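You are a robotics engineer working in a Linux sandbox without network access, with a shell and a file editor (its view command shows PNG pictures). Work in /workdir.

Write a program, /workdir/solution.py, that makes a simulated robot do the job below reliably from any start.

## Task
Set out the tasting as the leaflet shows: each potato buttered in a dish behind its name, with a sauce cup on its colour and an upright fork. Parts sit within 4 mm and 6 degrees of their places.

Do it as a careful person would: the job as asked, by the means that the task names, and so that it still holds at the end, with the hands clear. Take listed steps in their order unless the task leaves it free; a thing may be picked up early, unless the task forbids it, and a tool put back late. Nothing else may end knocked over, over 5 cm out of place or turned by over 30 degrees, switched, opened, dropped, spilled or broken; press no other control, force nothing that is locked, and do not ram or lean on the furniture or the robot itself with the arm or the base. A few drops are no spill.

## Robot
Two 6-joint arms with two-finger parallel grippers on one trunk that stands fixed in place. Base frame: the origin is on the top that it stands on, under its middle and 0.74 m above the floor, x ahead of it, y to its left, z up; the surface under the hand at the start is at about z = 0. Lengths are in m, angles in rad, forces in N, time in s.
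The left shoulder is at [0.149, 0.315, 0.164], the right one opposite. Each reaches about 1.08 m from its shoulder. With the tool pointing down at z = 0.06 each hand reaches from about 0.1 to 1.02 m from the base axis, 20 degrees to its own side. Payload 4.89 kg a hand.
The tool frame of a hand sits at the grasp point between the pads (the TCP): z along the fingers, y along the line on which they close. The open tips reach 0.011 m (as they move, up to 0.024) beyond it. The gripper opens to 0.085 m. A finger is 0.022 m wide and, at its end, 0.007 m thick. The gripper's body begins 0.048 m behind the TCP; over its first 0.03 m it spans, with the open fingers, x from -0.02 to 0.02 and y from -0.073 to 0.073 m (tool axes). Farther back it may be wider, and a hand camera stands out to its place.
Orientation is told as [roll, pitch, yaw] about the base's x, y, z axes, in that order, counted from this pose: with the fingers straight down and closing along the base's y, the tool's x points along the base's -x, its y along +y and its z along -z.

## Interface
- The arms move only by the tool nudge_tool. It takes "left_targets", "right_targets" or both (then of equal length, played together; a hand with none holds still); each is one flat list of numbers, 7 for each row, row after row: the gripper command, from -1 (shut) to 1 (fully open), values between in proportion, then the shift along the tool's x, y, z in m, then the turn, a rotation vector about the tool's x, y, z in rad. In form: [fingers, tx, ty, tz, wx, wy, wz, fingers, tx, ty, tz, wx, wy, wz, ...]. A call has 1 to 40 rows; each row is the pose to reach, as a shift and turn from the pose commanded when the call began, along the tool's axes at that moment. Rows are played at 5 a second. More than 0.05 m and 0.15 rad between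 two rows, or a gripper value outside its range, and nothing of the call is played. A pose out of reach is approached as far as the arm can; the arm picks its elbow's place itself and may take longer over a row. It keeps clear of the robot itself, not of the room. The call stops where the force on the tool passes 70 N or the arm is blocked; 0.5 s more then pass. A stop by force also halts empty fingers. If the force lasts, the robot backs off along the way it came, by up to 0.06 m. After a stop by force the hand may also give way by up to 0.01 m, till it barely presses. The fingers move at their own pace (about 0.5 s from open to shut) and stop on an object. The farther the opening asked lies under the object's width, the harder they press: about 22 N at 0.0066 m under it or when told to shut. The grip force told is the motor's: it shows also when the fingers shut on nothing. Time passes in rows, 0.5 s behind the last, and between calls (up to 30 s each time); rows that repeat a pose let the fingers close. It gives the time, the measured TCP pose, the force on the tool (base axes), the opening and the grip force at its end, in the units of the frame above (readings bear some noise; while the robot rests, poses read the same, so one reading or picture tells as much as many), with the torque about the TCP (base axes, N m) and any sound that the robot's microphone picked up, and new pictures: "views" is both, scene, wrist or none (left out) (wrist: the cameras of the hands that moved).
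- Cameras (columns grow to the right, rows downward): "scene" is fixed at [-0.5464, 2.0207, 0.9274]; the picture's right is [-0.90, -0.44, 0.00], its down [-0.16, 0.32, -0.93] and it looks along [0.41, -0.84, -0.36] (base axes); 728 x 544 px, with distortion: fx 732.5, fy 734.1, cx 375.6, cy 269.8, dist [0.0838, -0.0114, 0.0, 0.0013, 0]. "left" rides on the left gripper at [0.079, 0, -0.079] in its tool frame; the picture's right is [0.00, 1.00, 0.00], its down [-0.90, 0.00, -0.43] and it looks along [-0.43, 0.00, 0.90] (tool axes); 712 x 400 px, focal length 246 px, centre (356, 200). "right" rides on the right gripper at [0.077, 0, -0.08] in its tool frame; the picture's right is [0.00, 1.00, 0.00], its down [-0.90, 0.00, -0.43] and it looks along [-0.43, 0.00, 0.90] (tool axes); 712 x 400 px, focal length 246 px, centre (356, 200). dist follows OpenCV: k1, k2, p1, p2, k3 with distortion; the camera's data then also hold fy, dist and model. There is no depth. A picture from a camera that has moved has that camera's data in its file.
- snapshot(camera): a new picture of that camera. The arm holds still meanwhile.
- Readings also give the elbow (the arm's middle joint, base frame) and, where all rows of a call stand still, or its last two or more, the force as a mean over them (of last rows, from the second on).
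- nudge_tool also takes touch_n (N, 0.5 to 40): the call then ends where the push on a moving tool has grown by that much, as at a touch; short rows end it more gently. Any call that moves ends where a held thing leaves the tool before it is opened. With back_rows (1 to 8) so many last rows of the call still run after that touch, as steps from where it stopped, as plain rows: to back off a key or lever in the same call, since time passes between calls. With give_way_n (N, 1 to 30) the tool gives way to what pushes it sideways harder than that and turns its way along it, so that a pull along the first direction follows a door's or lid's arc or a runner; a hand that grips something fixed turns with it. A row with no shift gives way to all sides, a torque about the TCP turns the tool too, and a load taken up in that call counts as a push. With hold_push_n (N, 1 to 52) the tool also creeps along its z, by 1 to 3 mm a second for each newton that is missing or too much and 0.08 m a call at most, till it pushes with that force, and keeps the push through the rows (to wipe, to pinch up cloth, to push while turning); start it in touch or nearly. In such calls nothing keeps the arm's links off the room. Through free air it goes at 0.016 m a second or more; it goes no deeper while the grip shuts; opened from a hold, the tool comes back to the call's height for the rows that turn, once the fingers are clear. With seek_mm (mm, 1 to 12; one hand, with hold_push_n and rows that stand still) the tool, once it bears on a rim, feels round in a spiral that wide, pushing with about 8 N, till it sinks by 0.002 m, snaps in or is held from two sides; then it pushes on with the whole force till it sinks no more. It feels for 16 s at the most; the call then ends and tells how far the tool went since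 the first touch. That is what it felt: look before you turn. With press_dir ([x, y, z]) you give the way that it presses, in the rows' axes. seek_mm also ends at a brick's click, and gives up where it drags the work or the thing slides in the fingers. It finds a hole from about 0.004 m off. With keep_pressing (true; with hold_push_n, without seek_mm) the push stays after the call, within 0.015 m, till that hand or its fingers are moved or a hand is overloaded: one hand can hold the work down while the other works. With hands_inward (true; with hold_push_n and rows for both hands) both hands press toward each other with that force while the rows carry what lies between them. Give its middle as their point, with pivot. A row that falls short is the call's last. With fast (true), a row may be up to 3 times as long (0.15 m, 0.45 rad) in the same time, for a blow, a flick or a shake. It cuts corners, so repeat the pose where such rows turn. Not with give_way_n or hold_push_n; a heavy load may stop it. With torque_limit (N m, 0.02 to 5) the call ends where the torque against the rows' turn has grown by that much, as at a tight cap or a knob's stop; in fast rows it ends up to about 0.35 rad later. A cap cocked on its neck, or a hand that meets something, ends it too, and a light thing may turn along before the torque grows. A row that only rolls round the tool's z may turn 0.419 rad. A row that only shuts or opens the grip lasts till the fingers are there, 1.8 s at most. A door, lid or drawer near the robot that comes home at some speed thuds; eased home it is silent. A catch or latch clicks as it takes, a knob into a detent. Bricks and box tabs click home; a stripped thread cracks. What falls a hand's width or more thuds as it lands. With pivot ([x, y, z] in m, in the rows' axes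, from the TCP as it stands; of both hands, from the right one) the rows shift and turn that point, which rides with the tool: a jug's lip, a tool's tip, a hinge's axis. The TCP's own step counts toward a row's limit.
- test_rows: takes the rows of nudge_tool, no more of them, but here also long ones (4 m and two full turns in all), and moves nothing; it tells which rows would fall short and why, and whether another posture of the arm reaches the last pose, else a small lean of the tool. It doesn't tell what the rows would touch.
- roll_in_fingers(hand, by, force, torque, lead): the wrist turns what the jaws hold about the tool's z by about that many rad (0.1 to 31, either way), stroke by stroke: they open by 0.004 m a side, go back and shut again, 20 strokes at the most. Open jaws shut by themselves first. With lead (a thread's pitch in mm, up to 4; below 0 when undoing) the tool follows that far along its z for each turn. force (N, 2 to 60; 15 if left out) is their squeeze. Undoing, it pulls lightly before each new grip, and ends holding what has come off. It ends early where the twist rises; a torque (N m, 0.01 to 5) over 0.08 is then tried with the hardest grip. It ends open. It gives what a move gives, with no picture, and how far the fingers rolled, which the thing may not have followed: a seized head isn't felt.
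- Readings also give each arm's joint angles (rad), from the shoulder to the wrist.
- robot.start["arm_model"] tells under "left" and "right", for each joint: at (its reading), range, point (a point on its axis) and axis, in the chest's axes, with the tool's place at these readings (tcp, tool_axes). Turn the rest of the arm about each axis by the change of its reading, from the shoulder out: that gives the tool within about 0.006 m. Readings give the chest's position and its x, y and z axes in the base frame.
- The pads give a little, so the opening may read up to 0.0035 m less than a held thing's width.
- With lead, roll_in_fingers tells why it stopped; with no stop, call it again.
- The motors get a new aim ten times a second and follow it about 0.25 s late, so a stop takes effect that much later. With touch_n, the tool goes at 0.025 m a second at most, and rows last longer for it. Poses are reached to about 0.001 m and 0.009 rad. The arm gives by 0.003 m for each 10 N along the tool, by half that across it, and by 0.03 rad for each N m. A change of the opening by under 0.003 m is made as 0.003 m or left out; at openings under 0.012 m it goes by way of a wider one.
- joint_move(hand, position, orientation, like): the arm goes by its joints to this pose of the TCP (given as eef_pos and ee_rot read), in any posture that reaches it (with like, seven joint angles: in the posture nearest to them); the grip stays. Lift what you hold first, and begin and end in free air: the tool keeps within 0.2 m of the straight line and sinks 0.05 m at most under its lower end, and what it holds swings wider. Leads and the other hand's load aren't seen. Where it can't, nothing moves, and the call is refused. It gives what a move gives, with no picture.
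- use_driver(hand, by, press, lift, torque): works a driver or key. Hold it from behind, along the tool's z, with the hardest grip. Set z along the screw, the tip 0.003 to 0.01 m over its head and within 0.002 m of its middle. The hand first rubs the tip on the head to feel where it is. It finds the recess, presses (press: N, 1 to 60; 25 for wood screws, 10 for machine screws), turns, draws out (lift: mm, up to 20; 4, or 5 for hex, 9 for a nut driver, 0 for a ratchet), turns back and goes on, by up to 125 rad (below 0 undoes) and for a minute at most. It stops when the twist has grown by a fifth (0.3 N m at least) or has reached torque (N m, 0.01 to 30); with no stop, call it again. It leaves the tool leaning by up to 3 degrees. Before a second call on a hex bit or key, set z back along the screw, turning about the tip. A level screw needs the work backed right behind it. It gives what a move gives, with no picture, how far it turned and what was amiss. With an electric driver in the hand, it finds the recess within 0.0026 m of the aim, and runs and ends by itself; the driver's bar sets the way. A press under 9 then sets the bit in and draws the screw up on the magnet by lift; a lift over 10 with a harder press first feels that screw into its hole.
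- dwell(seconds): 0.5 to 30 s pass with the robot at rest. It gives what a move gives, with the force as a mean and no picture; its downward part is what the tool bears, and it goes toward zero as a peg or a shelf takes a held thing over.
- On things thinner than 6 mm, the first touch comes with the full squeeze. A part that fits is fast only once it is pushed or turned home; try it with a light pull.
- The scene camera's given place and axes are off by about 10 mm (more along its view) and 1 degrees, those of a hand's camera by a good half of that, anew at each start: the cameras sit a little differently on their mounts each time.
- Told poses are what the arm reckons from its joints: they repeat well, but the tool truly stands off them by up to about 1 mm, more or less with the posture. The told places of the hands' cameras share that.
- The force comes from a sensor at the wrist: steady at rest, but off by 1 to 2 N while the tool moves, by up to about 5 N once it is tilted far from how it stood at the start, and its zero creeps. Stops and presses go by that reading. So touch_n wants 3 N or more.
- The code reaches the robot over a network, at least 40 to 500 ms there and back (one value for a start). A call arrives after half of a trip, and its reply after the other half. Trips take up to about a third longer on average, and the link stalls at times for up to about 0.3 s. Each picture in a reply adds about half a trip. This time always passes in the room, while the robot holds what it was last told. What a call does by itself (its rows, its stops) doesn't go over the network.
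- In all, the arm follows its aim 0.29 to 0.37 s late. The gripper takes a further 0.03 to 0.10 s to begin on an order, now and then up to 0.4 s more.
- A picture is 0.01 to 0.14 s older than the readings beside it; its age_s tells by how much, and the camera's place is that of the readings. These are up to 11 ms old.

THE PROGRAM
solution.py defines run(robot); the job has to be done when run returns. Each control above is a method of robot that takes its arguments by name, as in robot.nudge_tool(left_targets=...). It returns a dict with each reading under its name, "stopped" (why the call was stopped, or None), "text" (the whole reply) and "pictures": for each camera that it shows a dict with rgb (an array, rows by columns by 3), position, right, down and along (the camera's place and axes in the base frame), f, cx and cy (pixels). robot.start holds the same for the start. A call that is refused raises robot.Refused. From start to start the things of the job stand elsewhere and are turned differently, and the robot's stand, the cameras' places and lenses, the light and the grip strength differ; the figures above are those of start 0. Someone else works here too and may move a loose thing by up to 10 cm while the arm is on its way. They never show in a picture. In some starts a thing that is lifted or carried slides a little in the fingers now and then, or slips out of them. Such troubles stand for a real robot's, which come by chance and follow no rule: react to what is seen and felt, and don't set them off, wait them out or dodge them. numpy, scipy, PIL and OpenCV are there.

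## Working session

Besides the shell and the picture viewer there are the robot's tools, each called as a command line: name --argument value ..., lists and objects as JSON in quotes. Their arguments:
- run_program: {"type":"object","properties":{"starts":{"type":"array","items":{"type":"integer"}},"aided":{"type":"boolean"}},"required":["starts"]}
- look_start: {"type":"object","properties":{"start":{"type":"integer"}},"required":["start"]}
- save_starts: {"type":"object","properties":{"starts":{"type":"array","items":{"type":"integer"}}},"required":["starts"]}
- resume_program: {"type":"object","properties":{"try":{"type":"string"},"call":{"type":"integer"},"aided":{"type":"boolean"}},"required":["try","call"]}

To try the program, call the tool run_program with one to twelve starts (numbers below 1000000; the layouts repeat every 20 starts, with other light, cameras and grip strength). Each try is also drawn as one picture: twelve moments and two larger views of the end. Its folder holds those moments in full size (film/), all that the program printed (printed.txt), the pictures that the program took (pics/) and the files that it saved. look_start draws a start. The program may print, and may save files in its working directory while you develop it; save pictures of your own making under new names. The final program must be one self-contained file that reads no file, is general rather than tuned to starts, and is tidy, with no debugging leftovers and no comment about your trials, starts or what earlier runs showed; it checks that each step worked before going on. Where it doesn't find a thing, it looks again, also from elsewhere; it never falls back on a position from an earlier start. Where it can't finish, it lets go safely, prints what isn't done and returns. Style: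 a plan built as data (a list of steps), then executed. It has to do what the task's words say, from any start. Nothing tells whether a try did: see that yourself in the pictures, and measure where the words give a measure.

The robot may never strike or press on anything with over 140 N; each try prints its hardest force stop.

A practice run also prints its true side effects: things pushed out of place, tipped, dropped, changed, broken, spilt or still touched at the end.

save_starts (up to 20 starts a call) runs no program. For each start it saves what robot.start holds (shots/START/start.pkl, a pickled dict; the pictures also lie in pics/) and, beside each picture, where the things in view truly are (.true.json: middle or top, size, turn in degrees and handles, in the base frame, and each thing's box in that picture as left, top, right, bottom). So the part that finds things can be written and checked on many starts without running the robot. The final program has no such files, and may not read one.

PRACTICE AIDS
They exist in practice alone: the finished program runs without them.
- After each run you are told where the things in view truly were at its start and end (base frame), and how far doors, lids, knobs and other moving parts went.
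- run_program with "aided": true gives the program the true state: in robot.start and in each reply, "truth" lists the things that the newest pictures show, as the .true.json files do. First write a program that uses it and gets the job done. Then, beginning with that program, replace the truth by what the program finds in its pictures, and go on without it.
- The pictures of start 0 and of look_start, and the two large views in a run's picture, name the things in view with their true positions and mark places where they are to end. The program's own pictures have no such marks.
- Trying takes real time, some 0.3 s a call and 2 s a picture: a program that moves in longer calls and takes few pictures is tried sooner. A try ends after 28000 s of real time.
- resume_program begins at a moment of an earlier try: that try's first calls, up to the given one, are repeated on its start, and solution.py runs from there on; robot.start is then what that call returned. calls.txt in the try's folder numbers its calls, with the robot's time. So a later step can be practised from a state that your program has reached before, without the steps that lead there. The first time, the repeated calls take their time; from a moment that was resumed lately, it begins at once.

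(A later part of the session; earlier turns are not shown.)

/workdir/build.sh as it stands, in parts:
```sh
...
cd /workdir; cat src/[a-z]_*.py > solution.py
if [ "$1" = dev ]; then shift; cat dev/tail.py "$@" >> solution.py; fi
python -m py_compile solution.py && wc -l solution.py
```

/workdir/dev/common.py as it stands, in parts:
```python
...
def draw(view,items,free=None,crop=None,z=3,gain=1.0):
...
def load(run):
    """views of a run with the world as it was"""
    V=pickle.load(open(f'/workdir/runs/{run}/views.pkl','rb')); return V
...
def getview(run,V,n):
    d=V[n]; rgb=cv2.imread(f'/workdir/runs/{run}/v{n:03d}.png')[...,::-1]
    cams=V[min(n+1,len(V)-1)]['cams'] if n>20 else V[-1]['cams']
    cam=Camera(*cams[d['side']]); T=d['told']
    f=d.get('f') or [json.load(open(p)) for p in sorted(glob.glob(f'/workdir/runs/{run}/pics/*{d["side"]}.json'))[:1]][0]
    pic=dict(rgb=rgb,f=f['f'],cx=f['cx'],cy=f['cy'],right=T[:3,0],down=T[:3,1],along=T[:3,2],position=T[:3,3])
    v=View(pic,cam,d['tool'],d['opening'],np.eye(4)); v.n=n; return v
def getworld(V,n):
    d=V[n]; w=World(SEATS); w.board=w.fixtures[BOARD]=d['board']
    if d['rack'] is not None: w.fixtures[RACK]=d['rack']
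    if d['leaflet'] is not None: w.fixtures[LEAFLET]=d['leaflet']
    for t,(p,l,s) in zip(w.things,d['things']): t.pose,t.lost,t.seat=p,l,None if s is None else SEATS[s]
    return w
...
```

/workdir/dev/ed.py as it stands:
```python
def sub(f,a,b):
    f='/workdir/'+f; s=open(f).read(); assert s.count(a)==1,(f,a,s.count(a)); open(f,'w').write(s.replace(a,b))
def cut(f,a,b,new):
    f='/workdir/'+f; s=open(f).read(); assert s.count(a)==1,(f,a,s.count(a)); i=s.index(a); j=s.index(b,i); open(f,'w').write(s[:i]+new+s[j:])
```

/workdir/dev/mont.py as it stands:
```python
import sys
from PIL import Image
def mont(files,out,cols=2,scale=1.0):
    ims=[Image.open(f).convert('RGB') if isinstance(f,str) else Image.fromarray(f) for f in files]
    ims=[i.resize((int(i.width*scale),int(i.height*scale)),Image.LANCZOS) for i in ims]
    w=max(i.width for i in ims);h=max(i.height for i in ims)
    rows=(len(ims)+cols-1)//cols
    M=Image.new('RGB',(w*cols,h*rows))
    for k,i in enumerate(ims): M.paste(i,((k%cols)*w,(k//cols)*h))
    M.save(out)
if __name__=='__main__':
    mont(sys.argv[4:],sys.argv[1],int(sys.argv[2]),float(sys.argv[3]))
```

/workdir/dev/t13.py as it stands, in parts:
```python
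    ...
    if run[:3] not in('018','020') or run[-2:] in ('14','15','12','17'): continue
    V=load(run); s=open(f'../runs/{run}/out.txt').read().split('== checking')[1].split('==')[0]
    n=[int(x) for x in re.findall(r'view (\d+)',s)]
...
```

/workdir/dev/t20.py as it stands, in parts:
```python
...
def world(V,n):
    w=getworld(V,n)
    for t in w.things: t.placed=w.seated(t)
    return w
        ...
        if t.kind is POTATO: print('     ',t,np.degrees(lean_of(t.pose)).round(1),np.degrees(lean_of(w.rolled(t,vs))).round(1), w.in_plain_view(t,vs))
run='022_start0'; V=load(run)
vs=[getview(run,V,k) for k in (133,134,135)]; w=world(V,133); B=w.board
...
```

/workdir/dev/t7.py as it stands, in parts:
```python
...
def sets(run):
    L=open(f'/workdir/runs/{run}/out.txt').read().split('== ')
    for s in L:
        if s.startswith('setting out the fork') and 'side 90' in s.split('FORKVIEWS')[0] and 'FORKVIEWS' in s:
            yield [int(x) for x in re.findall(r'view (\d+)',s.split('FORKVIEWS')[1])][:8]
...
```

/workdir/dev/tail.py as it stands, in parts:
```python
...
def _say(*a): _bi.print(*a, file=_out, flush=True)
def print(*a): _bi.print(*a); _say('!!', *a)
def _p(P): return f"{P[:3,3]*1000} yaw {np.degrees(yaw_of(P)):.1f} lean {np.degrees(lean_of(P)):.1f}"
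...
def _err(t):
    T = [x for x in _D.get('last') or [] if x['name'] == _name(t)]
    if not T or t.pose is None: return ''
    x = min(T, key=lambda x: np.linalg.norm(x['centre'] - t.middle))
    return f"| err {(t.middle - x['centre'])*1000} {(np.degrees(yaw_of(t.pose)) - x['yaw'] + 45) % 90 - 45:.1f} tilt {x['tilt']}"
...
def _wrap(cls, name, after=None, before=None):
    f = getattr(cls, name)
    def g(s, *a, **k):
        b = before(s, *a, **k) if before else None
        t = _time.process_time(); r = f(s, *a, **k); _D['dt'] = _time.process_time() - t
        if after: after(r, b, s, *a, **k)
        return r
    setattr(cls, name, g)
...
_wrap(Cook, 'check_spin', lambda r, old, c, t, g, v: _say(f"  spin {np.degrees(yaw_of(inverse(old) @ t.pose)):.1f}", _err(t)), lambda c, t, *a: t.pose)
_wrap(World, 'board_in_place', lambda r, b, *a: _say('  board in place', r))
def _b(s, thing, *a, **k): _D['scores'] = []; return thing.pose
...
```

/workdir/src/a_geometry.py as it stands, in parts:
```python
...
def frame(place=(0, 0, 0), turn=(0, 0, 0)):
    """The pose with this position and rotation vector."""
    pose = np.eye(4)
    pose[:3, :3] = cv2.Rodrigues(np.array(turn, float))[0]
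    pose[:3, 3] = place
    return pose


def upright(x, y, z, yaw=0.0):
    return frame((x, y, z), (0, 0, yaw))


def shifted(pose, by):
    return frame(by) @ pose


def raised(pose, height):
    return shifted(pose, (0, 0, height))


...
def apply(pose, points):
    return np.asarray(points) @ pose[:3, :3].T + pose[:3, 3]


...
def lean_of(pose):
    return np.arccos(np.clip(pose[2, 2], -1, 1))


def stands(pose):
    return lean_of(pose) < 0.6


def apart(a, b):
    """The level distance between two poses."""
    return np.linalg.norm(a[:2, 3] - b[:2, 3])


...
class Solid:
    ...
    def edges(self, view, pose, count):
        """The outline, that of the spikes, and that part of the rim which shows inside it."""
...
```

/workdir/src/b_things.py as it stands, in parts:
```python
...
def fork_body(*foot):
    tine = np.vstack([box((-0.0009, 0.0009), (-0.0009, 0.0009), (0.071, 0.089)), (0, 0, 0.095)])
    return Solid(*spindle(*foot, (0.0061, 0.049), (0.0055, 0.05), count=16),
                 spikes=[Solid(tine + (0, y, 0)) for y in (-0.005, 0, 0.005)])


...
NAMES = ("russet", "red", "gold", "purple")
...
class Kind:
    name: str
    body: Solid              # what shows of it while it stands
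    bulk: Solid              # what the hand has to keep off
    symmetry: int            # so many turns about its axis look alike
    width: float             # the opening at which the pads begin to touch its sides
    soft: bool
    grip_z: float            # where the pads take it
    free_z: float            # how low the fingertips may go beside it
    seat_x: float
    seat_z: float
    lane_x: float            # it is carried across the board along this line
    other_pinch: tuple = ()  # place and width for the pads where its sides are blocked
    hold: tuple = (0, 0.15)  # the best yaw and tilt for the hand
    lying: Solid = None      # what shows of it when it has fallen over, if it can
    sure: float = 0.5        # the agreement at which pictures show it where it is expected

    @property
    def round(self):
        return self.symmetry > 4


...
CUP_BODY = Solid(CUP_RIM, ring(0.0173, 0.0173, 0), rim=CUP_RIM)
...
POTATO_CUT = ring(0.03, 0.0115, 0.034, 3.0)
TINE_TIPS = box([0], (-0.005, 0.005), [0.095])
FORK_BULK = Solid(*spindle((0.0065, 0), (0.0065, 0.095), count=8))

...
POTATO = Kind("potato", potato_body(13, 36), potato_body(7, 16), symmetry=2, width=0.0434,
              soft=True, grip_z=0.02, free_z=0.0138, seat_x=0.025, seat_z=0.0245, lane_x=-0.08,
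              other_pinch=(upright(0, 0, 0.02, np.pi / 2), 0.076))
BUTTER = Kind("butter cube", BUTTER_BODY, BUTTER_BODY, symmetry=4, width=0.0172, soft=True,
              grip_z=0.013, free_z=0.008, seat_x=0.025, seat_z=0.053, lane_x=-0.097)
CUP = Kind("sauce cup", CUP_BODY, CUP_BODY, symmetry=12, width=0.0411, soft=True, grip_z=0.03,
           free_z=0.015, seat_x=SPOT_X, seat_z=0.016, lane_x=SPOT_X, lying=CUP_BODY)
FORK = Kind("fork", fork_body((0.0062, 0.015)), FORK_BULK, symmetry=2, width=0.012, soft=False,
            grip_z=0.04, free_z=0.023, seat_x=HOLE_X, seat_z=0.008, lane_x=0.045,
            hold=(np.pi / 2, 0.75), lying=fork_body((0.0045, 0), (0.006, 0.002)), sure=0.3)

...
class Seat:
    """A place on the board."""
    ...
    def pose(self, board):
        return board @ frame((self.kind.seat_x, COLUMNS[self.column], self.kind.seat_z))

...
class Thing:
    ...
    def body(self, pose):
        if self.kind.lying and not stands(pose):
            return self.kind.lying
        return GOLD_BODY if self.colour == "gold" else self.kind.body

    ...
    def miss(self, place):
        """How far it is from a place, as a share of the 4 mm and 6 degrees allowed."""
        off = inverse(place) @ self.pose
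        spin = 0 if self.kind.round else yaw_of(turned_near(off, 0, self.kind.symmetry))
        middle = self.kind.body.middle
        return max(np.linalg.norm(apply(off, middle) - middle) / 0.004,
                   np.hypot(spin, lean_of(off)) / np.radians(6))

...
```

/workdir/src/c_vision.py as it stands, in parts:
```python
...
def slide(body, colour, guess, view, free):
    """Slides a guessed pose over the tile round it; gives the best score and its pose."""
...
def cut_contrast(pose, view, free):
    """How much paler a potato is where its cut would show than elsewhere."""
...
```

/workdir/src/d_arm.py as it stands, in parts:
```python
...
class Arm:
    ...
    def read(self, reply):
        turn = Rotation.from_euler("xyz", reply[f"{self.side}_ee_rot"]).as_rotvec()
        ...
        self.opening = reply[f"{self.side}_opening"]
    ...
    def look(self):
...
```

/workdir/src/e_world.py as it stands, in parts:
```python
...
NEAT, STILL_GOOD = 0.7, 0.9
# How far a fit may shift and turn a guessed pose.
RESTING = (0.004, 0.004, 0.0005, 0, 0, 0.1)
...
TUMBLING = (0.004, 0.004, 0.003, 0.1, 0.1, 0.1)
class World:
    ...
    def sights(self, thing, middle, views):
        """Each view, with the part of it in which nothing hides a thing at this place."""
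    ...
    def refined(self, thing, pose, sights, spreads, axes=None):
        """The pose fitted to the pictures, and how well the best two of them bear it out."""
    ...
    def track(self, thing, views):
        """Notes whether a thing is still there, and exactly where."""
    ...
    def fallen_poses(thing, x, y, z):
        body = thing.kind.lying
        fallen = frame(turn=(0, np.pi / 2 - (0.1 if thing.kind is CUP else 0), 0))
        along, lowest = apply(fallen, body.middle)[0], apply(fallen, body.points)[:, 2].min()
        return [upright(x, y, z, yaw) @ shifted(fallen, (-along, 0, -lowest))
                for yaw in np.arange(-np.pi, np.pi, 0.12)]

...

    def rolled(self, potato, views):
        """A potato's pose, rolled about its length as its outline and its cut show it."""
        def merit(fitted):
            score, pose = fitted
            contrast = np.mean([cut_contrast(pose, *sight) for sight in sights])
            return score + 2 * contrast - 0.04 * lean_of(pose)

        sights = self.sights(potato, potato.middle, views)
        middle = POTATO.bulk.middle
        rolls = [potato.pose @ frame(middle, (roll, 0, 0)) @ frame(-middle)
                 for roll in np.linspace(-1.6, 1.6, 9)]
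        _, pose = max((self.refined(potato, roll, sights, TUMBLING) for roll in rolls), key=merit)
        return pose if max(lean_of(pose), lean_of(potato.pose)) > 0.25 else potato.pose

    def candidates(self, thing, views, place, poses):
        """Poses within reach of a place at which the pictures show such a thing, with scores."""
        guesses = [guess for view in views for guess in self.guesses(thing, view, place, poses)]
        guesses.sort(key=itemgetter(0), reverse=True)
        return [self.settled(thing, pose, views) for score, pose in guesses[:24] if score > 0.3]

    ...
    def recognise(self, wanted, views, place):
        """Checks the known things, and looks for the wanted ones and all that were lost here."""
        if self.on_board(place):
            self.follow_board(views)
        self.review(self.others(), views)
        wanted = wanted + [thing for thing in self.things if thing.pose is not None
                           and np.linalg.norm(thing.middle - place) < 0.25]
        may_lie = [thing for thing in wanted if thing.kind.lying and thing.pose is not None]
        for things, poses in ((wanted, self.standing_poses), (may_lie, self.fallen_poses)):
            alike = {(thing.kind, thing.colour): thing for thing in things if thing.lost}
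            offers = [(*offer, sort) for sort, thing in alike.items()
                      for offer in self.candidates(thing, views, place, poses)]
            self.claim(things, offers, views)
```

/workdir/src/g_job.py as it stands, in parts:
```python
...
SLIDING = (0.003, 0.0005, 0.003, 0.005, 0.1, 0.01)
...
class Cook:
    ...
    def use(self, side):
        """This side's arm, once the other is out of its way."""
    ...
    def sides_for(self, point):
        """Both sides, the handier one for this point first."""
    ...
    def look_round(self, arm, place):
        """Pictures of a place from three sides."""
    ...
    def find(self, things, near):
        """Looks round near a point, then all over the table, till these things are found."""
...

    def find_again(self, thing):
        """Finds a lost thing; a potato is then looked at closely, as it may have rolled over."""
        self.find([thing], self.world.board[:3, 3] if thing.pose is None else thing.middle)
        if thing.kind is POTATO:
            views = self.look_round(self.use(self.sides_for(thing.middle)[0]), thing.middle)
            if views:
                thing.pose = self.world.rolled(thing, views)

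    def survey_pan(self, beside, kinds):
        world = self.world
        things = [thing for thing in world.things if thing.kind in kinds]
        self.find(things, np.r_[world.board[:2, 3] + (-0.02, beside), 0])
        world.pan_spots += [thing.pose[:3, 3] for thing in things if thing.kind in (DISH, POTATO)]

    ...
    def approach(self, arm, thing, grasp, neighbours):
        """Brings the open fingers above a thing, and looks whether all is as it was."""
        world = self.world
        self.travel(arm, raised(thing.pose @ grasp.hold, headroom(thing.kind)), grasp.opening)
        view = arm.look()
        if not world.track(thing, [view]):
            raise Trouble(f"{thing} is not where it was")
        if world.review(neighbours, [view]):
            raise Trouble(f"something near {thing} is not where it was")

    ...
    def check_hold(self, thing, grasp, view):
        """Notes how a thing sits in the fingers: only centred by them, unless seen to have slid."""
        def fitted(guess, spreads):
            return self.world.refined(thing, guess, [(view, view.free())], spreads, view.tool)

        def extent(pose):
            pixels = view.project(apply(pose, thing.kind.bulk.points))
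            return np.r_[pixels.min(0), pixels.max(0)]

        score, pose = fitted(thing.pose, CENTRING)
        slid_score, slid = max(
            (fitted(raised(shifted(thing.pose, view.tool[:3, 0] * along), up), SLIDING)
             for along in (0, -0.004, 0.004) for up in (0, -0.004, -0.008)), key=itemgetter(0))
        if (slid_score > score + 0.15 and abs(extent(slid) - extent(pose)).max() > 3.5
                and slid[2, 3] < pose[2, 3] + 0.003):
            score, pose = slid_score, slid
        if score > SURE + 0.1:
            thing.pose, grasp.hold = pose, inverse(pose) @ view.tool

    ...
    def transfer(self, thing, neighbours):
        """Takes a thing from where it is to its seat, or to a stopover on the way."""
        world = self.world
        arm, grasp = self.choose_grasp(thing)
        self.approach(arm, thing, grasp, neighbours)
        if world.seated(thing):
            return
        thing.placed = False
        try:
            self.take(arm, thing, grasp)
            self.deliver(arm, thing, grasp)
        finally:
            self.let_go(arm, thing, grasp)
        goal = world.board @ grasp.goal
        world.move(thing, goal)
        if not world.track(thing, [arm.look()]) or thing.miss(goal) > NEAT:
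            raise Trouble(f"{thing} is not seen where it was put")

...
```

View /tmp/m.png

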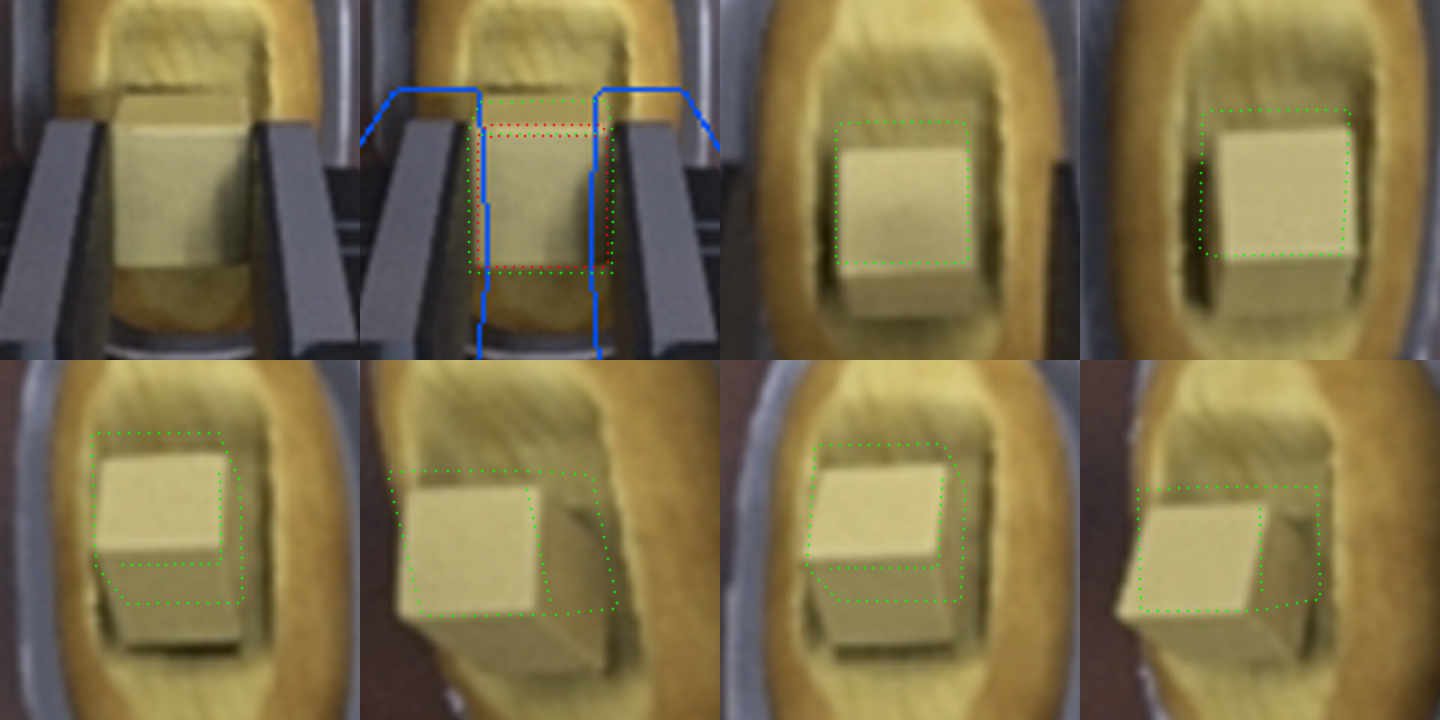

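```bash
cd /workdir/dev && cat > t27.py <<'E'
from common import *
import re
R={}
def test(w,t,vs):
    S=w.sights(t,t.middle,vs); m=t.kind.bulk.middle
    s0,p0=w.refined(t,t.pose,S,[0.003,0.003,0,0,0,0.08]); s1,p1=w.refined(t,p0,S,TUMBLING)
    G=[raised(t.pose@frame(m,np.multiply(ax,a))@frame(-m),0.003) for ax in ((1,0,0),(0,1,0)) for a in (-0.6,-0.3,0.3,0.6)]
    G=[max((slide(t.kind.body,t.colour,g,*s) for s in S),key=itemgetter(0))[1] for g in G]+G
    F=[w.refined(t,g,S,TUMBLING) for g in G]; F=[f for f in F if lean_of(f[1])>.25 and apart(f[1],t.pose)<.02]
    s2,p2=max(F,key=itemgetter(0)) if F else (0,p0)
    return round(s0,2),round(s1,2),round(s2,2),round(np.degrees(lean_of(p2)))
for d in sorted(glob.glob('/workdir/runs/02[1345]_*')+glob.glob('/workdir/runs/020_*')):
    run=os.path.basename(d); V=load(run); s=open(d+'/out.txt').read(); sets=[]
    for c,name in enumerate(NAMES):
        sec=s.split('== setting out the butter cube at '+name.upper())[1].split('==')[0]
        n=[int(x) for x in re.findall(r'view (\d+)',sec)][-1]; sets.append(('post',[n],[c]))
    n=[int(x) for x in re.findall(r'view (\d+)',s.split('== checking')[1].split('==')[0])]
    sets+=[('insp1',n[:3],range(4)),('insp2',n[3:6],range(4))]
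    for tag,ns,cols in sets:
        vs=[getview(run,V,k) for k in ns]
        if not vs: continue
        w=getworld(V,ns[0])
        for c in cols:
            t=[t for t in w.things if t.seat==Seat(BUTTER,c)][0]
            R.setdefault(tag,[]).append((run,c,*test(w,t,vs)))
for k,r in R.items():
    A=np.array([x[2:] for x in r]); print(k,len(r),'s0',np.quantile(A[:,0],[0,.02,.1,.5]),'gain',np.quantile(A[:,2]-A[:,:2].max(1),[.5,.9,.98,1]))
    print('  ',*[tuple(map(str,x)) for x in sorted(r,key=lambda x:max(x[2:4])-x[4])[:5]])
E
timeout 575 python t27.py
```

```text
post 96 s0 [0.62 0.72 0.82 0.89] gain [-0.06 -0.01  0.08  0.21]
   ('020_start16', '0', '0.62', '0.68', '0.89', '17') ('024_start4', '2', '0.64', '0.67', '0.87', '29') ('020_start14', '2', '0.82', '0.83', '0.9', '16') ('024_start6', '2', '0.84', '0.83', '0.86', '15') ('023_start103', '1', '0.89', '0.89', '0.9', '22')
insp1 88 s0 [0.19 0.24 0.69 0.8 ] gain [-0.1   0.01  0.45  0.57]
   ('020_start14', '1', '0.19', '0.18', '0.76', '15') ('020_start14', '2', '0.24', '0.22', '0.77', '27') ('020_start14', '3', '0.24', '0.34', '0.76', '18') ('020_start14', '0', '0.33', '0.38', '0.65', '26') ('020_start13', '1', '0.75', '0.78', '0.88', '15')
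insp2 88 s0 [0.15 0.58 0.72 0.79] gain [-0.09 -0.01  0.06  0.32]
   ('020_start14', '3', '0.15', '0.42', '0.74', '16') ('024_start4', '2', '0.51', '0.66', '0.76', '28') ('021_start35', '1', '0.73', '0.75', '0.8', '15') ('020_start15', '2', '0.66', '0.71', '0.75', '15') ('023_start102', '2', '0.77', '0.78', '0.81', '14')
```

```bash
cd /workdir && awk '/== setting out the dish at RED/,/== setting out the dish at RUSSET/' runs/024_start4/out.txt | grep -v "sauce cup" | cut -c1-190 | sed -n '12,75p' | grep -v "ask 85"; awk '/== setting out the potato at PURPLE/,/== setting out the butter cube at RUSSET/' runs/024_start7/out.txt | grep -E "purple|grasp|hold|#|view" | grep -v "ask 85" | cut -c1-190
```

```text
   #99 t181.6 l n9 [411.1 500.4  77.6] [0.002, 0.149, -0.044] ask 51.6 op 58.1/18.2 F[0.7, 0.5, -0.6] 
!! DROP the white dish at row 6/17 [362. 344.  78.]
   #100 t184.4 l n9 [347.4 298.2  78.1] [0.005, 0.148, 0.014] ask 51.6 op 62.1/0.0 F[0.6, 0.4, 0.1] 
   #101 t185.8 l n1 [347.4 298.3  78.1] [0.003, 0.148, 0.014] ask 51.6 op 52.1/0.1 F[0.4, 0.6, 0.0] 
   #102 t187.3 l n1 [347.4 298.3  78.1] [0.003, 0.148, 0.014] ask 63.6 op 64.0/0.1 F[0.3, 0.6, 0.1] 
   #103 t189.3 l n5 [347.9 298.3 138.2] [0.003, 0.148, 0.014] ask 63.6 op 64.0/0.0 F[0.7, 0.6, -0.1] 
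!! setting out the dish at RED: the white dish slipped out of the fingers
  view 26
  view 27
  view 28
  track the white dish ok [0.82, 0.82, 0.82, 0.82] moved [-0.2 -0.4  0. ]  | err [ 1.1  0.4 -0.5] -0.2 tilt 0
  cand the white dish 13.2s 0.67@37,37 0.66@37,37 0.64@37,37 0.56@37,37 0.52@36,37 0.51@56,25 0.49@56,25 0.48@56,25 0.46@52,15 0.43@52,26 0.41@55,13 0.41@55,14 0.39@52,25 0.39@52,12 0.38@54,
  found the white dish [372.7 370.6   3.5] yaw -3.1 lean 7.7 | err [  98.1 -140.4   -1.3] 4.9 tilt 0
  grasp left cost 0.44 tilt 0.10 side -0 goal 0 w 0.0576 open 0.0736 0.1s
   #116 t216.1 l n7 [374.5 372.9  92.8] [-0.127, 0.146, -0.064] ask 73.6 op 74.0/0.2 F[0.3, 0.4, -0.2] 
  view 29
  track the white dish ok [0.72, 0.72] moved [ 1.9 -0.4  0. ]  | err [ 100.1 -140.8   -1.3] 4.8 tilt 0
   #118 t221.8 l n20 [377.3 373.8  33.1] [-0.127, 0.146, -0.064] ask 73.6 op 74.0/0.0 F[0.0, 0.3, 0.5] 
  view 30
  track the white dish LOST [0.49, 0.46] moved [0. 0. 0.]  | err [ 100.1 -140.8   -1.3] 4.8 tilt 0
   #120 t224.4 l n5 [377.  373.4  93.2] [-0.127, 0.146, -0.064] ask 73.6 op 74.0/0.0 F[0.7, 0.5, -0.5] 
!! setting out the dish at RED: the white dish is not between the fingers
  view 31
  view 32
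  view 33
  track the white dish ok [0.79, 0.79, 0.79, 0.79] moved [0.  0.3 0. ]  | err [ 1.1  0.7 -0.5] -0.2 tilt 0
  cand the white dish 12.1s 0.77@37,37 0.76@37,37 0.74@37,37 0.48@52,26 0.47@36,37 0.46@52,22 0.46@52,26 0.45@35,24 0.44@47,56 0.43@52,21 0.42@47,56 0.42@57,23 0.40@57,23 0.36@57,24 0.36@54,
  found the white dish [371.5 371.5   4. ] yaw -0.5 lean 0.0 | err [  96.5 -140.5   -0.8] 7.5 tilt 0
  grasp left cost 0.00 tilt 0.15 side -0 goal 0 w 0.0576 open 0.0736 0.1s
   #133 t250.4 l n7 [372.9 370.3  94. ] [-0.002, 0.152, -0.005] ask 73.6 op 74.0/0.1 F[0.0, 0.3, 0.2] 
  view 34
  track the white dish ok [0.74, 0.53] moved [ 0.3 -0.3  0. ]  | err [  96.8 -140.8   -0.8] 6.1 tilt 0
   #135 t256.1 l n20 [373.1 371.2  34.5] [0.0, 0.145, -0.031] ask 73.6 op 74.0/0.0 F[0.7, 0.3, 0.3] 
  view 35
  track the white dish ok [0.61, 0.61] moved [-0.4 -0.3  0. ]  | err [  96.4 -141.1   -0.8] 6.0 tilt 0
   #137 t258.2 l n2 [372.5 369.8  34.3] [-0.003, 0.153, -0.031] ask 73.6 op 74.0/0.1 F[1.0, 0.0, -0.1] 
   #138 t259.6 l n1 [372.5 369.9  34.3] [-0.002, 0.153, -0.031] ask 60.6 op 61.3/0.3 F[1.1, 0.3, 0.0] 
   #139 t261.2 l n1 [372.6 369.9  34.4] [-0.002, 0.153, -0.031] ask 51.6 op 57.2/18.5 F[0.3, -0.2, 3.2] 
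   #140 t264.1 l n9 [372.5 370.1  77.7] [-0.002, 0.153, -0.031] ask 51.6 op 57.2/18.5 F[0.3, 0.5, -0.6] 
   #141 t267.2 l n17 [348.8 199.4  77.2] [0.004, 0.148, 0.012] ask 51.6 op 51.6/0.1 F[0.4, 0.0, 0.3] stopped in row 11 (left hand): the held thing left the tool; the commanded pose is now th
   #142 t268.6 l n1 [348.8 199.3  77.1] [0.002, 0.148, 0.012] ask 63.6 op 63.7/0.0 F[0.3, 0.2, 0.3] 
   #143 t270.7 l n5 [348.4 199.1 137. ] [0.002, 0.148, 0.012] ask 63.6 op 63.7/0.0 F[0.2, 0.7, 0.1] 
!! setting out the dish at RED: the white dish slipped out of the fingers
  view 36
  view 37
  view 38
  board in place True
  track the white dish ok [0.81, 0.81, 0.81, 0.81] moved [-0.2 -0.6  0. ] SEAT 1.0mm 0.8deg | err [-0.6 -0.6 -0.8] -1.4 tilt 0
  track the white dish ok [0.72, 0.72, 0.72, 0.72] moved [ 1.1 -0.9  0. ] SEAT 1.4mm 0.4deg | err [-0.2 -0.7 -0.8] 0.7 tilt 0
  cand the white dish 12.4s 0.90@34,25 0.55@52,5 0.55@55,15 0.54@55,15 0.48@33,25 0.48@36,25 0.47@33,25 0.46@33,25 0.45@52,7 0.43@54,16 0.43@56,26 0.42@54,16 0.40@54,23 0.40@57,24 0.38@57,25
  found the white dish [344.6 247.2  24.1] yaw 0.4 lean 0.0 | err [ -2.4 180.2   3.3] -0.6 tilt 0
  grasp left cost 0.00 tilt 0.15 side -0 goal 0 w 0.0576 open 0.0736 0.1s
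   #156 t296.5 l n6 [346.  246.9 113.7] [-0.002, 0.148, 0.005] ask 73.6 op 74.5/0.2 F[-0.3, -0.2, 0.2] 
  view 39
  track the white dish ok [0.92, 0.92] moved [-0.4  0.   0. ]  | err [ -2.8 180.2   3.3] 0.2 tilt 0
  grasp right cost 0.00 tilt 0.15 side -0 goal 0 w 0.0434 open 0.0594 0.2s
   #194 t304.8 r n11 [ 302.  -318.9   99.3] [0.002, 0.15, -0.003] ask 59.4 op 59.7/0.0 F[-0.5, -0.7, 0.6] 
  view 44
  track the purple potato LOST [0.0, 0.02] moved [0. 0. 0.]  
!! setting out the potato at PURPLE: the purple potato is not where it was
  view 45
  view 46
  view 47
  cand the purple potato 1.8s 0.92@36,-35 0.85@36,-35 0.55@36,-36 0.51@38,-36 0.50@37,-36 0.45@37,-36 0.41@35,-36 0.39@36,-36 0.37@35,-36
  found the purple potato [ 363.9 -354.8    3.2] yaw -1.3 lean 0.0 
  view 48
  view 49
  view 50
  grasp right cost 0.01 tilt 0.15 side -0 goal 0 w 0.0434 open 0.0594 0.1s
   #217 t324.9 r n7 [ 367.  -355.7  101.1] [-0.004, 0.15, -0.023] ask 59.4 op 59.2/0.0 F[0.2, -0.4, 1.0] 
  view 51
  track the purple potato ok [0.81, 0.79] moved [-0.5 -0.4  0. ]  
   #219 t329.9 r n20 [ 365.5 -355.    40.4] [-0.004, 0.15, -0.023] ask 59.4 op 59.2/0.2 F[0.4, -0.6, 0.3] 
  view 52
  track the purple potato ok [0.78, 0.69] moved [-0.2  0.2  0. ]  
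   #221 t331.3 r n2 [ 365.5 -355.1   40.4] [0.005, 0.152, -0.023] ask 59.4 op 59.2/0.0 F[0.0, -0.6, 0.7] 
   #222 t332.4 r n1 [ 365.4 -355.    40.4] [0.005, 0.152, -0.023] ask 44.5 op 44.4/0.1 F[0.2, -0.8, 0.6] 
   #223 t333.9 r n1 [ 365.4 -355.    40.5] [0.005, 0.153, -0.021] ask 42.3 op 43.2/1.3 F[0.7, -0.8, 0.3] stopped in row 1 (right hand): the held thing left the tool; the commanded pose is no
   #224 t334.8 r n1 [ 365.4 -355.    40.5] [0.005, 0.153, -0.021] ask 47.7 op 47.9/0.0 F[0.5, -0.7, 0.4] 
   #225 t335.7 r n1 [ 365.4 -355.    40.4] [0.005, 0.153, -0.021] ask 44.2 op 44.0/0.0 F[0.3, -0.4, 0.5] 
   #226 t336.6 r n1 [ 365.4 -355.    40.5] [0.005, 0.153, -0.021] ask 41.9 op 42.8/3.1 F[0.5, -0.7, 1.0] 
   #227 t339.2 r n9 [ 365.5 -354.9   85.8] [0.005, 0.153, -0.021] ask 41.9 op 42.8/4.2 F[0.0, -0.5, -0.7] 
   #228 t343.9 r n23 [ 344.2 -104.1   86.2] [-0.002, 0.154, -0.014] ask 41.9 op 40.8/0.0 F[0.0, -1.0, 0.0] stopped in row 21 (right hand): the held thing left the tool; the commanded pose is
   #229 t345.1 r n1 [ 344.4 -104.2   86.1] [-0.002, 0.152, -0.014] ask 49.4 op 50.0/0.0 F[0.1, -0.7, 0.5] 
   #230 t346.8 r n5 [ 344.3 -104.1  146.5] [-0.002, 0.152, -0.014] ask 49.4 op 50.0/0.0 F[-0.3, -0.3, -0.1] 
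!! setting out the potato at PURPLE: the purple potato slipped out of the fingers
  view 53
  view 54
  view 55
  cand the purple potato 1.8s 0.60@28,-11 0.56@28,-11 0.55@28,-11 0.51@28,-10 0.49@29,-11 0.44@29,-11 0.42@27,-10 0.39@27,-10
  found the purple potato [ 283.9 -108.1   20.1] yaw -12.9 lean 7.0 
  view 56
  view 57
  view 58
  grasp right cost 0.44 tilt 0.22 side -0 goal 0 w 0.0434 open 0.0594 0.1s
   #252 t366.2 r n8 [ 285.6 -104.9  117.2] [-0.098, 0.145, -0.252] ask 59.4 op 60.0/0.0 F[-0.1, -0.4, 0.5] 
  view 59
  track the purple potato ok [0.57, 0.65] moved [-3.3  0.7  0. ]  
   #254 t371.2 r n20 [ 282.8 -104.4   58.2] [-0.101, 0.147, -0.208] ask 59.4 op 60.0/0.1 F[0.0, 0.0, 0.0] 
  view 60
  track the purple potato ok [0.55, 0.52] moved [-0.3 -0.4  0. ]  
   #256 t372.6 r n2 [ 282.4 -103.6   58. ] [-0.092, 0.15, -0.223] ask 59.4 op 60.0/0.0 F[0.3, -0.6, -0.2] 
   #257 t373.7 r n1 [ 282.5 -103.6   57.9] [-0.098, 0.159, -0.225] ask 44.5 op 44.9/0.0 F[0.5, -0.6, 0.1] 
   #258 t374.6 r n1 [ 282.6 -103.6   58. ] [-0.092, 0.15, -0.223] ask 42.8 op 43.2/2.2 F[0.5, -0.6, 0.0] 
   #259 t376.6 r n6 [ 282.1 -104.4   87.6] [-0.105, 0.154, -0.227] ask 42.8 op 43.2/1.5 F[0.5, -0.4, -1.0] 
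   #260 t378.5 r n6 [ 353.9 -103.6   87.8] [0.002, 0.223, -0.005] ask 42.8 op 43.2/1.9 F[0.2, -1.1, -0.9] 
  view 61
  hold unmoved 0.39 [0.46, 0.51, 0.53, 0.62, 0.51, 0.4, 0.45, 0.39, 0.46, 0.48] slid [-1.3  0.  -9.2] [0.  6.3 0.1] 
   #262 t379.8 r n2 [ 349.6 -103.8   87.4] [0.0, 0.114, -0.005] ask 42.8 op 43.2/1.6 F[0.0, -0.4, -0.2] 
   #263 t383.9 r n17 [ 350.1 -103.7   72.2] [0.0, 0.114, -0.014] ask 42.8 op 43.2/1.7 F[0.2, -0.6, -0.4] 
   #264 t385.1 r n1 [ 350.1 -103.7   72. ] [0.0, 0.114, -0.014] ask 49.4 op 49.6/0.1 F[0.0, -0.9, 0.3] 
   #265 t386.8 r n5 [ 349.6 -103.1  132.3] [0.0, 0.114, -0.014] ask 49.4 op 49.6/0.0 F[0.1, -0.5, -0.2] 
  view 62
  track the purple potato ok [0.47, 0.57] moved [ 6.8 -1.2  0. ] SEAT 6.9mm 3.4deg 
!! setting out the potato at PURPLE: the purple potato is not seen where it was put
  view 63
  view 64
  view 65
  cand the purple potato 2.4s 0.79@36,-10 0.65@36,-11 0.64@36,-11 0.55@34,-10 0.48@34,-10 0.40@35,-9 0.36@37,-10
  found the purple potato [ 356.  -101.1   26.6] yaw 5.8 lean 0.0 
  view 66
  view 67
  view 68
  grasp right cost 0.03 tilt 0.15 side -0 goal 0 w 0.0434 open 0.0594 0.0s
   #288 t406.9 r n6 [ 358.7 -101.6  123.7] [0.002, 0.152, 0.103] ask 59.4 op 59.2/0.2 F[0.0, -1.3, 0.1] 
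  view 69
  track the purple potato ok [0.79, 0.66] moved [-0.7  0.1  0. ] SEAT 6.7mm 6.6deg 
   #290 t411.9 r n20 [ 358.7 -100.4   64.7] [0.002, 0.152, 0.112] ask 59.4 op 59.2/0.1 F[-0.3, -0.9, 0.5] 
  view 70
  track the purple potato ok [0.6, 0.6] moved [-0.4  0.3  0. ] SEAT 6.5mm 8.0deg 
   #292 t413.3 r n2 [357.2 -99.7  63.4] [-0.007, 0.15, 0.128] ask 59.4 op 59.2/0.0 F[0.0, -0.8, 0.2] 
   #293 t414.4 r n1 [ 356.5 -100.2   63.6] [-0.007, 0.15, 0.128] ask 44.5 op 44.4/0.1 F[0.0, -0.8, 0.3] 
   #294 t415.3 r n1 [ 356.5 -100.3   63.6] [-0.007, 0.15, 0.128] ask 42.3 op 42.8/2.9 F[0.0, -1.3, 0.2] 
   #295 t417.0 r n5 [ 358.1 -100.5   85.5] [0.002, 0.152, 0.129] ask 42.3 op 42.8/2.8 F[0.3, -0.5, -0.8] 
   #296 t418.7 r n5 [ 352.4 -103.3   87.6] [0.004, 0.145, -0.001] ask 42.3 op 42.8/3.4 F[0.2, -0.4, -0.5] 
  view 71
  hold unmoved 0.47 [0.5, 0.72, 0.6, 0.51, 0.67, 0.7, 0.56, 0.33, 0.28, 0.32] slid [ 1.  -0.3  1.7] [-0.1  0.7 -0.4] 
   #298 t420.3 r n3 [ 350.5 -104.    74.8] [0.004, 0.145, -0.001] ask 42.3 op 42.8/2.5 F[0.7, -0.8, -0.6] 
   #299 t424.3 r n16 [ 351.2 -102.8   61.2] [-0.001, 0.134, -0.002] ask 42.3 op 42.8/2.7 F[0.3, -0.3, 0.8] stopped in row 16 (right hand): the force on the tool changed by as much as was ask
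   #300 t425.4 r n1 [ 351.2 -102.8   61.1] [-0.001, 0.134, -0.002] ask 49.4 op 49.6/0.1 F[-0.1, -0.6, 0.2] 
   #301 t427.1 r n5 [ 350.6 -103.   121.4] [-0.001, 0.133, -0.002] ask 49.4 op 49.6/0.0 F[0.0, -0.5, -0.6] 
  view 72
  track the purple potato ok [0.78, 0.69] moved [0.5 1.1 0. ] SEAT 1.2mm 2.5deg 
```

```bash
cd /workdir && python - <<'E'
exec(open('dev/ed.py').read())
cut('src/e_world.py','    def rolled','    def candidates','''    def check_lean(self, thing, views):
        """Notes if its outline or its cut shows that a potato or a butter cube has rolled."""
        def merit(fitted):
            score, pose = fitted
            if thing.kind is not POTATO:
                return score - 0.13 * (lean_of(pose) > TIPPED)
            contrast = np.mean([cut_contrast(pose, *sight) for sight in sights])
            return score + 2 * contrast - 0.04 * lean_of(pose)

        if not (thing.kind.rolls and views):
            return
        sights = self.sights(thing, thing.middle, views)
        middle = thing.kind.bulk.middle
        guesses = [thing.pose @ frame(middle, roll) @ frame(-middle) for roll in thing.kind.rolls]
        guesses += [slide(thing.body(guess), thing.colour, raised(guess, 0.003), *sights[0])[1]
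                    for guess in guesses]
        _, pose = max((self.refined(thing, guess, sights, TUMBLING) for guess in guesses),
                      key=merit)
        if max(lean_of(pose), lean_of(thing.pose)) > TIPPED:
            thing.pose = pose

''')
sub('src/e_world.py','# How far a fit may','TIPPED = 0.25\n# How far a fit may')
sub('src/e_world.py','''        body = thing.kind.lying
        fallen = frame(turn=(0, np.pi / 2 - (0.1 if thing.kind is CUP else 0), 0))
''','''        fallen = frame(turn=(0, thing.kind.topple, 0))
        body = thing.body(fallen)
''')
sub('src/e_world.py','if thing.kind.lying and thing.pose','if thing.kind.topple and thing.pose')
sub('src/b_things.py','''    lying: Solid = None      # what shows of it when it has fallen over, if it can
''','''    topple: float = 0.0      # how far it leans when it has fallen over, if it can
    rolls: tuple = ()        # turns after which its outline is much the same
''')
sub('src/b_things.py','''        if self.kind.lying and not stands(pose):
            return self.kind.lying
''','''        if self.kind is FORK and not stands(pose):
            return WHOLE_FORK
''')
sub('src/b_things.py','FORK_BULK = ','WHOLE_FORK = fork_body((0.0045, 0), (0.006, 0.002))\nFORK_BULK = ')
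sub('src/b_things.py','lying=fork_body((0.0045, 0), (0.006, 0.002))','topple=np.pi / 2')
sub('src/b_things.py','lying=CUP_BODY','topple=1.47')
sub('src/b_things.py','other_pinch=(upright(0, 0, 0.02, np.pi / 2), 0.076))','''other_pinch=(upright(0, 0, 0.02, np.pi / 2), 0.076),
              rolls=tuple((0.4 * k, 0, 0) for k in range(-4, 5)))''')
sub('src/b_things.py','seat_z=0.053, lane_x=-0.097)','''seat_z=0.053, lane_x=-0.097, topple=0.5,
              rolls=((0, 0, 0), (0.5, 0, 0), (-0.5, 0, 0), (0, 0.5, 0), (0, -0.5, 0)))''')
cut('src/g_job.py','    def find_again','    def survey_pan','''    def find_again(self, thing):
        """Finds a lost thing, and takes a closer look at one that may have rolled."""
        self.find([thing], self.world.board[:3, 3] if thing.pose is None else thing.middle)
        if thing.kind.rolls:
            arm = self.use(self.sides_for(thing.middle)[0])
            self.world.check_lean(thing, self.look_round(arm, thing.middle))

''')
sub('src/g_job.py','''        if not world.track(thing, [arm.look()]) or thing.miss(goal) > NEAT:
''','''        view = arm.look()
        if world.track(thing, [view]):
            world.check_lean(thing, [view])
        if thing.lost or thing.miss(goal) > NEAT:
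''')
sub('src/g_job.py','''        slid_score, slid = max(
            (fitted(raised(shifted(thing.pose, view.tool[:3, 0] * along), up), SLIDING)
             for along in (0, -0.004, 0.004) for up in (0, -0.004, -0.008)), key=itemgetter(0))
''','''        slides = [fitted(raised(shifted(thing.pose, view.tool[:3, 0] * along), up), SLIDING)
                  for along in (0, -0.004, 0.004) for up in (0, -0.004, -0.008)]
        slid_score, slid = max(
            slides, key=lambda item: item[0] - 15 * np.linalg.norm((item[1] - pose)[:3, 3]))
''')
sub('dev/tail.py',"_wrap(World, 'board_in_place'","""_wrap(World, 'check_lean', lambda r, old, w, t, v: t.pose is not old and _say(f"  LEAN {t} {_p(t.pose)}", _err(t)), lambda w, t, *a: t.pose)
_wrap(World, 'board_in_place'""")
E
./build.sh dev; cd dev; cat > t28.py <<'E'
from common import *
import re
N=0
for d in sorted(glob.glob('/workdir/runs/'+sys.argv[1])):
    run=os.path.basename(d); V=load(run); s=open(d+'/out.txt').read(); sets=[]
    for kind in (BUTTER,POTATO):
      for c,name in enumerate(NAMES):
        sec=s.split(f'== setting out the {kind.name} at '+name.upper())[1].split('==')[0]
        n=[int(x) for x in re.findall(r'view (\d+)',sec)][-1]; sets.append(('post',kind,[n],[c]))
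    n=[int(x) for x in re.findall(r'view (\d+)',s.split('== checking')[1].split('==')[0])]
    sets+=[('insp1',BUTTER,n[:3],range(4)),('insp2',BUTTER,n[3:6],range(4)),('insp2',POTATO,n[3:6],range(4))]
    for tag,kind,ns,cols in sets:
        vs=[getview(run,V,k) for k in ns]
        if not vs: continue
        w=getworld(V,ns[0])
        for c in cols:
            t=[t for t in w.things if t.seat==Seat(kind,c)][0]; N+=1
            if not w.track(t,vs): print(run,tag,t,'lost'); continue
            t0=time.time(); w.check_lean(t,vs)
            if lean_of(t.pose)>.1: print(run,tag,c,t,np.degrees(lean_of(t.pose)).round(),t.middle*1000,f'{time.time()-t0:.1f}s')
print(N)
E
(timeout 560 python t28.py '02[34]_*' > /tmp/a.txt 2>&1 &  timeout 560 python t28.py '02[01]_*' > /tmp/b.txt 2>&1; wait); cat /tmp/a.txt /tmp/b.txt
```

```text
1730 solution.py
024_start4 post 2 the yellow butter cube 29.0 [352.35  67.97  65.18] 0.1s
024_start4 insp1 2 the yellow butter cube 28.0 [351.95  68.38  63.9 ] 0.2s
024_start4 insp2 2 the yellow butter cube 28.0 [352.29  68.38  64.07] 0.2s
024_start7 post 3 the purple potato 22.0 [ 350.42 -107.04   43.75] 0.2s
200
020_start14 insp1 the yellow butter cube lost
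020_start14 insp1 the yellow butter cube lost
020_start14 insp1 the yellow butter cube lost
020_start14 insp1 the yellow butter cube lost
020_start14 insp2 2 the yellow butter cube 9.0 [370.15 -14.38  60.31] 0.2s
020_start14 insp2 the yellow butter cube lost
256
```

```bash
cd /workdir/dev && grep -A12 "== checking" ../runs/024_start7/out.txt | grep view; cat > t29.py <<'E'
from common import *
import re
run='024_start7'; V=load(run); ims=[]
s=open(f'../runs/{run}/out.txt').read()
N=[int(x) for x in re.findall(r'view (\d+)',s.split('== checking')[1].split('==')[0])]
for n in [52,56,57,58,60,61,62,67,70,72]+N[:2]:
    v=getview(run,V,n); w=getworld(V,min(n+1,len(V)-1)); t=[t for t in w.things if t.seat==Seat(POTATO,3)][0]
    ims.append(draw(v,[(apply(t.pose,POTATO.body.edges(v,t.pose,60)[0]),(0,255,0)),(apply(t.pose,POTATO_CUT),(255,255,0))],crop=(t.middle,90),z=2,gain=1.6))
    cv2.putText(ims[-1],str(n),(4,16),0,.5,(255,255,0),1)
    print(n,[(x['centre'],x['tilt']) for x in V[n]['truth'] if 'purple' in x['name']])
mont(ims,'/tmp/m.png',4)
E
python t29.py
```

```text
  view 131
  view 132
  view 133
52 []
56 []
57 []
58 []
60 []
61 []
62 []
67 []
70 []
72 []
131 []
132 []
```

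View /tmp/m.png

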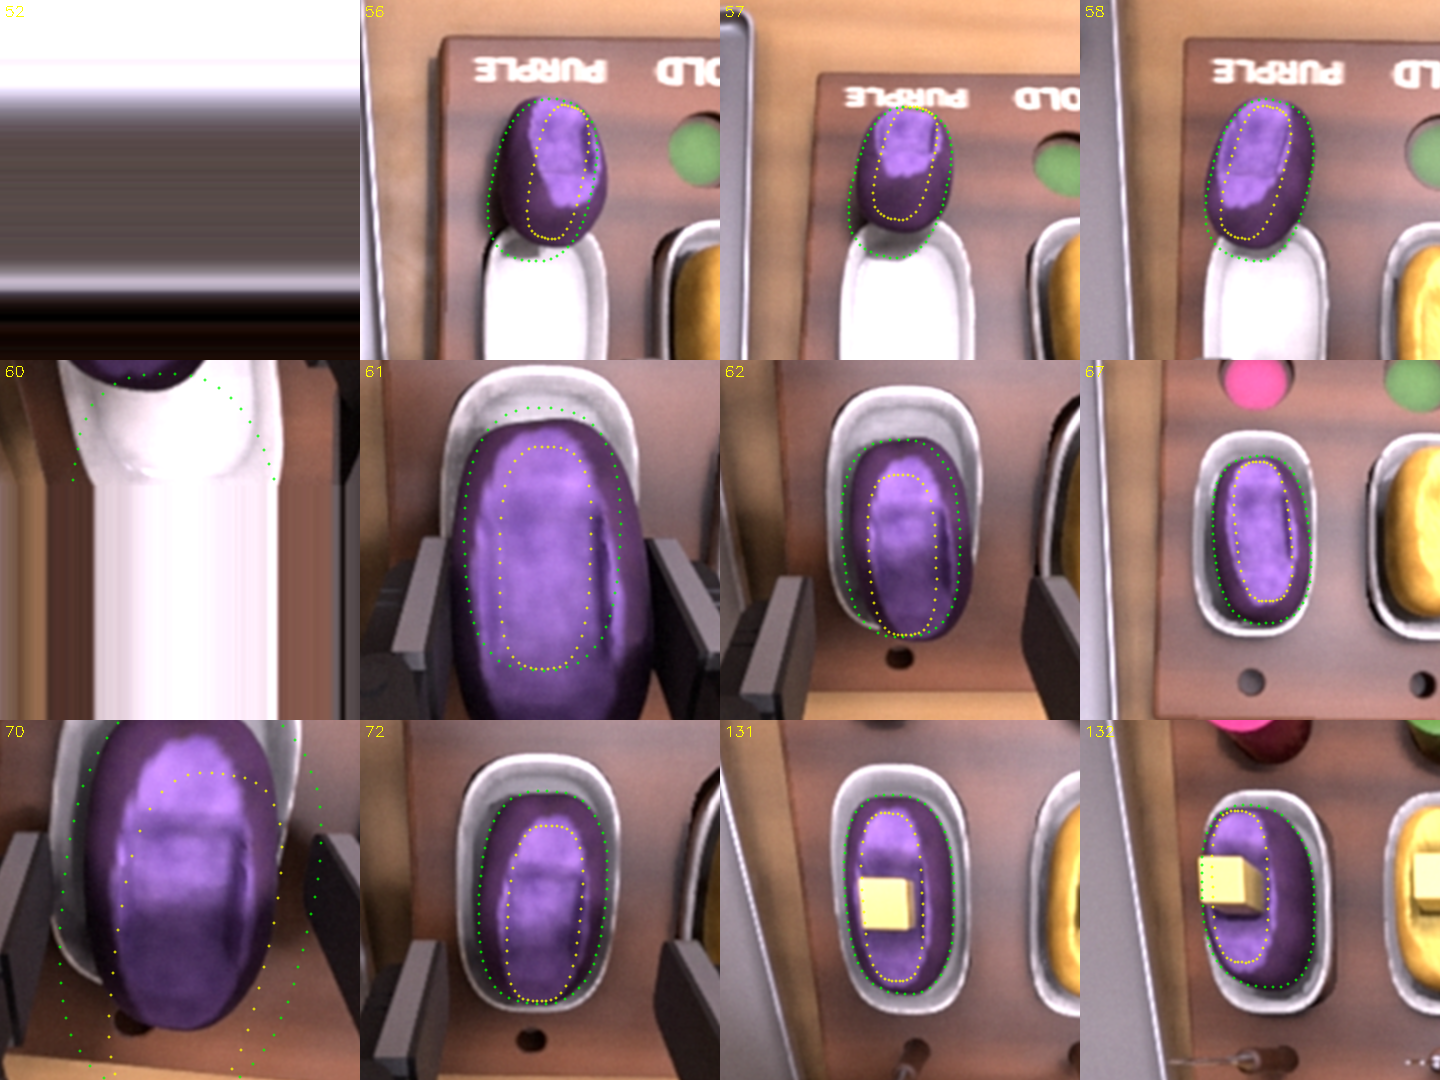

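```bash
cd /workdir && python - <<'E'
exec(open('dev/ed.py').read())
sub('src/b_things.py','rolls=tuple((0.4 * k, 0, 0) for k in range(-4, 5)))','rolls=(*[(0.4 * k, 0, 0) for k in range(-4, 5)], (0, 0.45, 0), (0, -0.45, 0)))')
E
cd dev; cat > t30.py <<'E'
from common import *
def merits(w,thing,views):
    sights = w.sights(thing, thing.middle, views); middle = thing.kind.bulk.middle
    guesses = [thing.pose @ frame(middle, roll) @ frame(-middle) for roll in thing.kind.rolls]
    for up in (0.003,0.012):
        guesses += [slide(thing.body(guess), thing.colour, raised(guess, up), *sights[0])[1] for guess in guesses[:11]]
    F=[(s,2*np.mean([cut_contrast(p,*x) for x in sights]),p,k) for k,(s,p) in enumerate(w.refined(thing,g,sights,TUMBLING) for g in guesses)]
    F.sort(key=lambda f:-f[0]-f[1]+.04*lean_of(f[2]))
    for s,c,p,k in F[:3]+[f for f in F if lean_of(f[2])<.25][:1]: print(f'   {k} {s:.2f}+{c:.2f} lean {np.degrees(lean_of(p)):.0f}',apply(p,middle)*1000)
for run,ns,col in (('024_start7',[56,57,58],3),('024_start7',[72],3),('022_start0',[52,53,54],1)):
    V=load(run); vs=[getview(run,V,k) for k in ns]; w=getworld(V,ns[-1]+1); t=[t for t in w.things if t.seat==Seat(POTATO,col)][0]
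    print(run,ns); merits(w,t,vs)
E
python t30.py
```

```text
024_start7 [56, 57, 58]
   21 0.86+0.23 lean 27 [ 279.16 -104.39   42.57]
   4 0.72+0.17 lean 10 [ 282.5  -105.62   36.53]
   15 0.71+0.17 lean 9 [ 282.69 -105.57   37.31]
   4 0.72+0.17 lean 10 [ 282.5  -105.62   36.53]
024_start7 [72]
   14 0.77+0.12 lean 22 [ 350.42 -107.04   43.75]
   4 0.77+0.10 lean 2 [ 350.16 -102.4    41.44]
   15 0.78+0.09 lean 4 [ 350.05 -107.22   45.15]
   4 0.77+0.10 lean 2 [ 350.16 -102.4    41.44]
022_start0 [52, 53, 54]
   10 0.93+0.33 lean 16 [363.74  73.89  50.  ]
   21 0.93+0.33 lean 16 [363.74  73.91  50.09]
   4 0.93+0.33 lean 17 [363.75  73.92  50.13]
   32 0.45+0.22 lean 3 [359.06  71.55  57.64]
```

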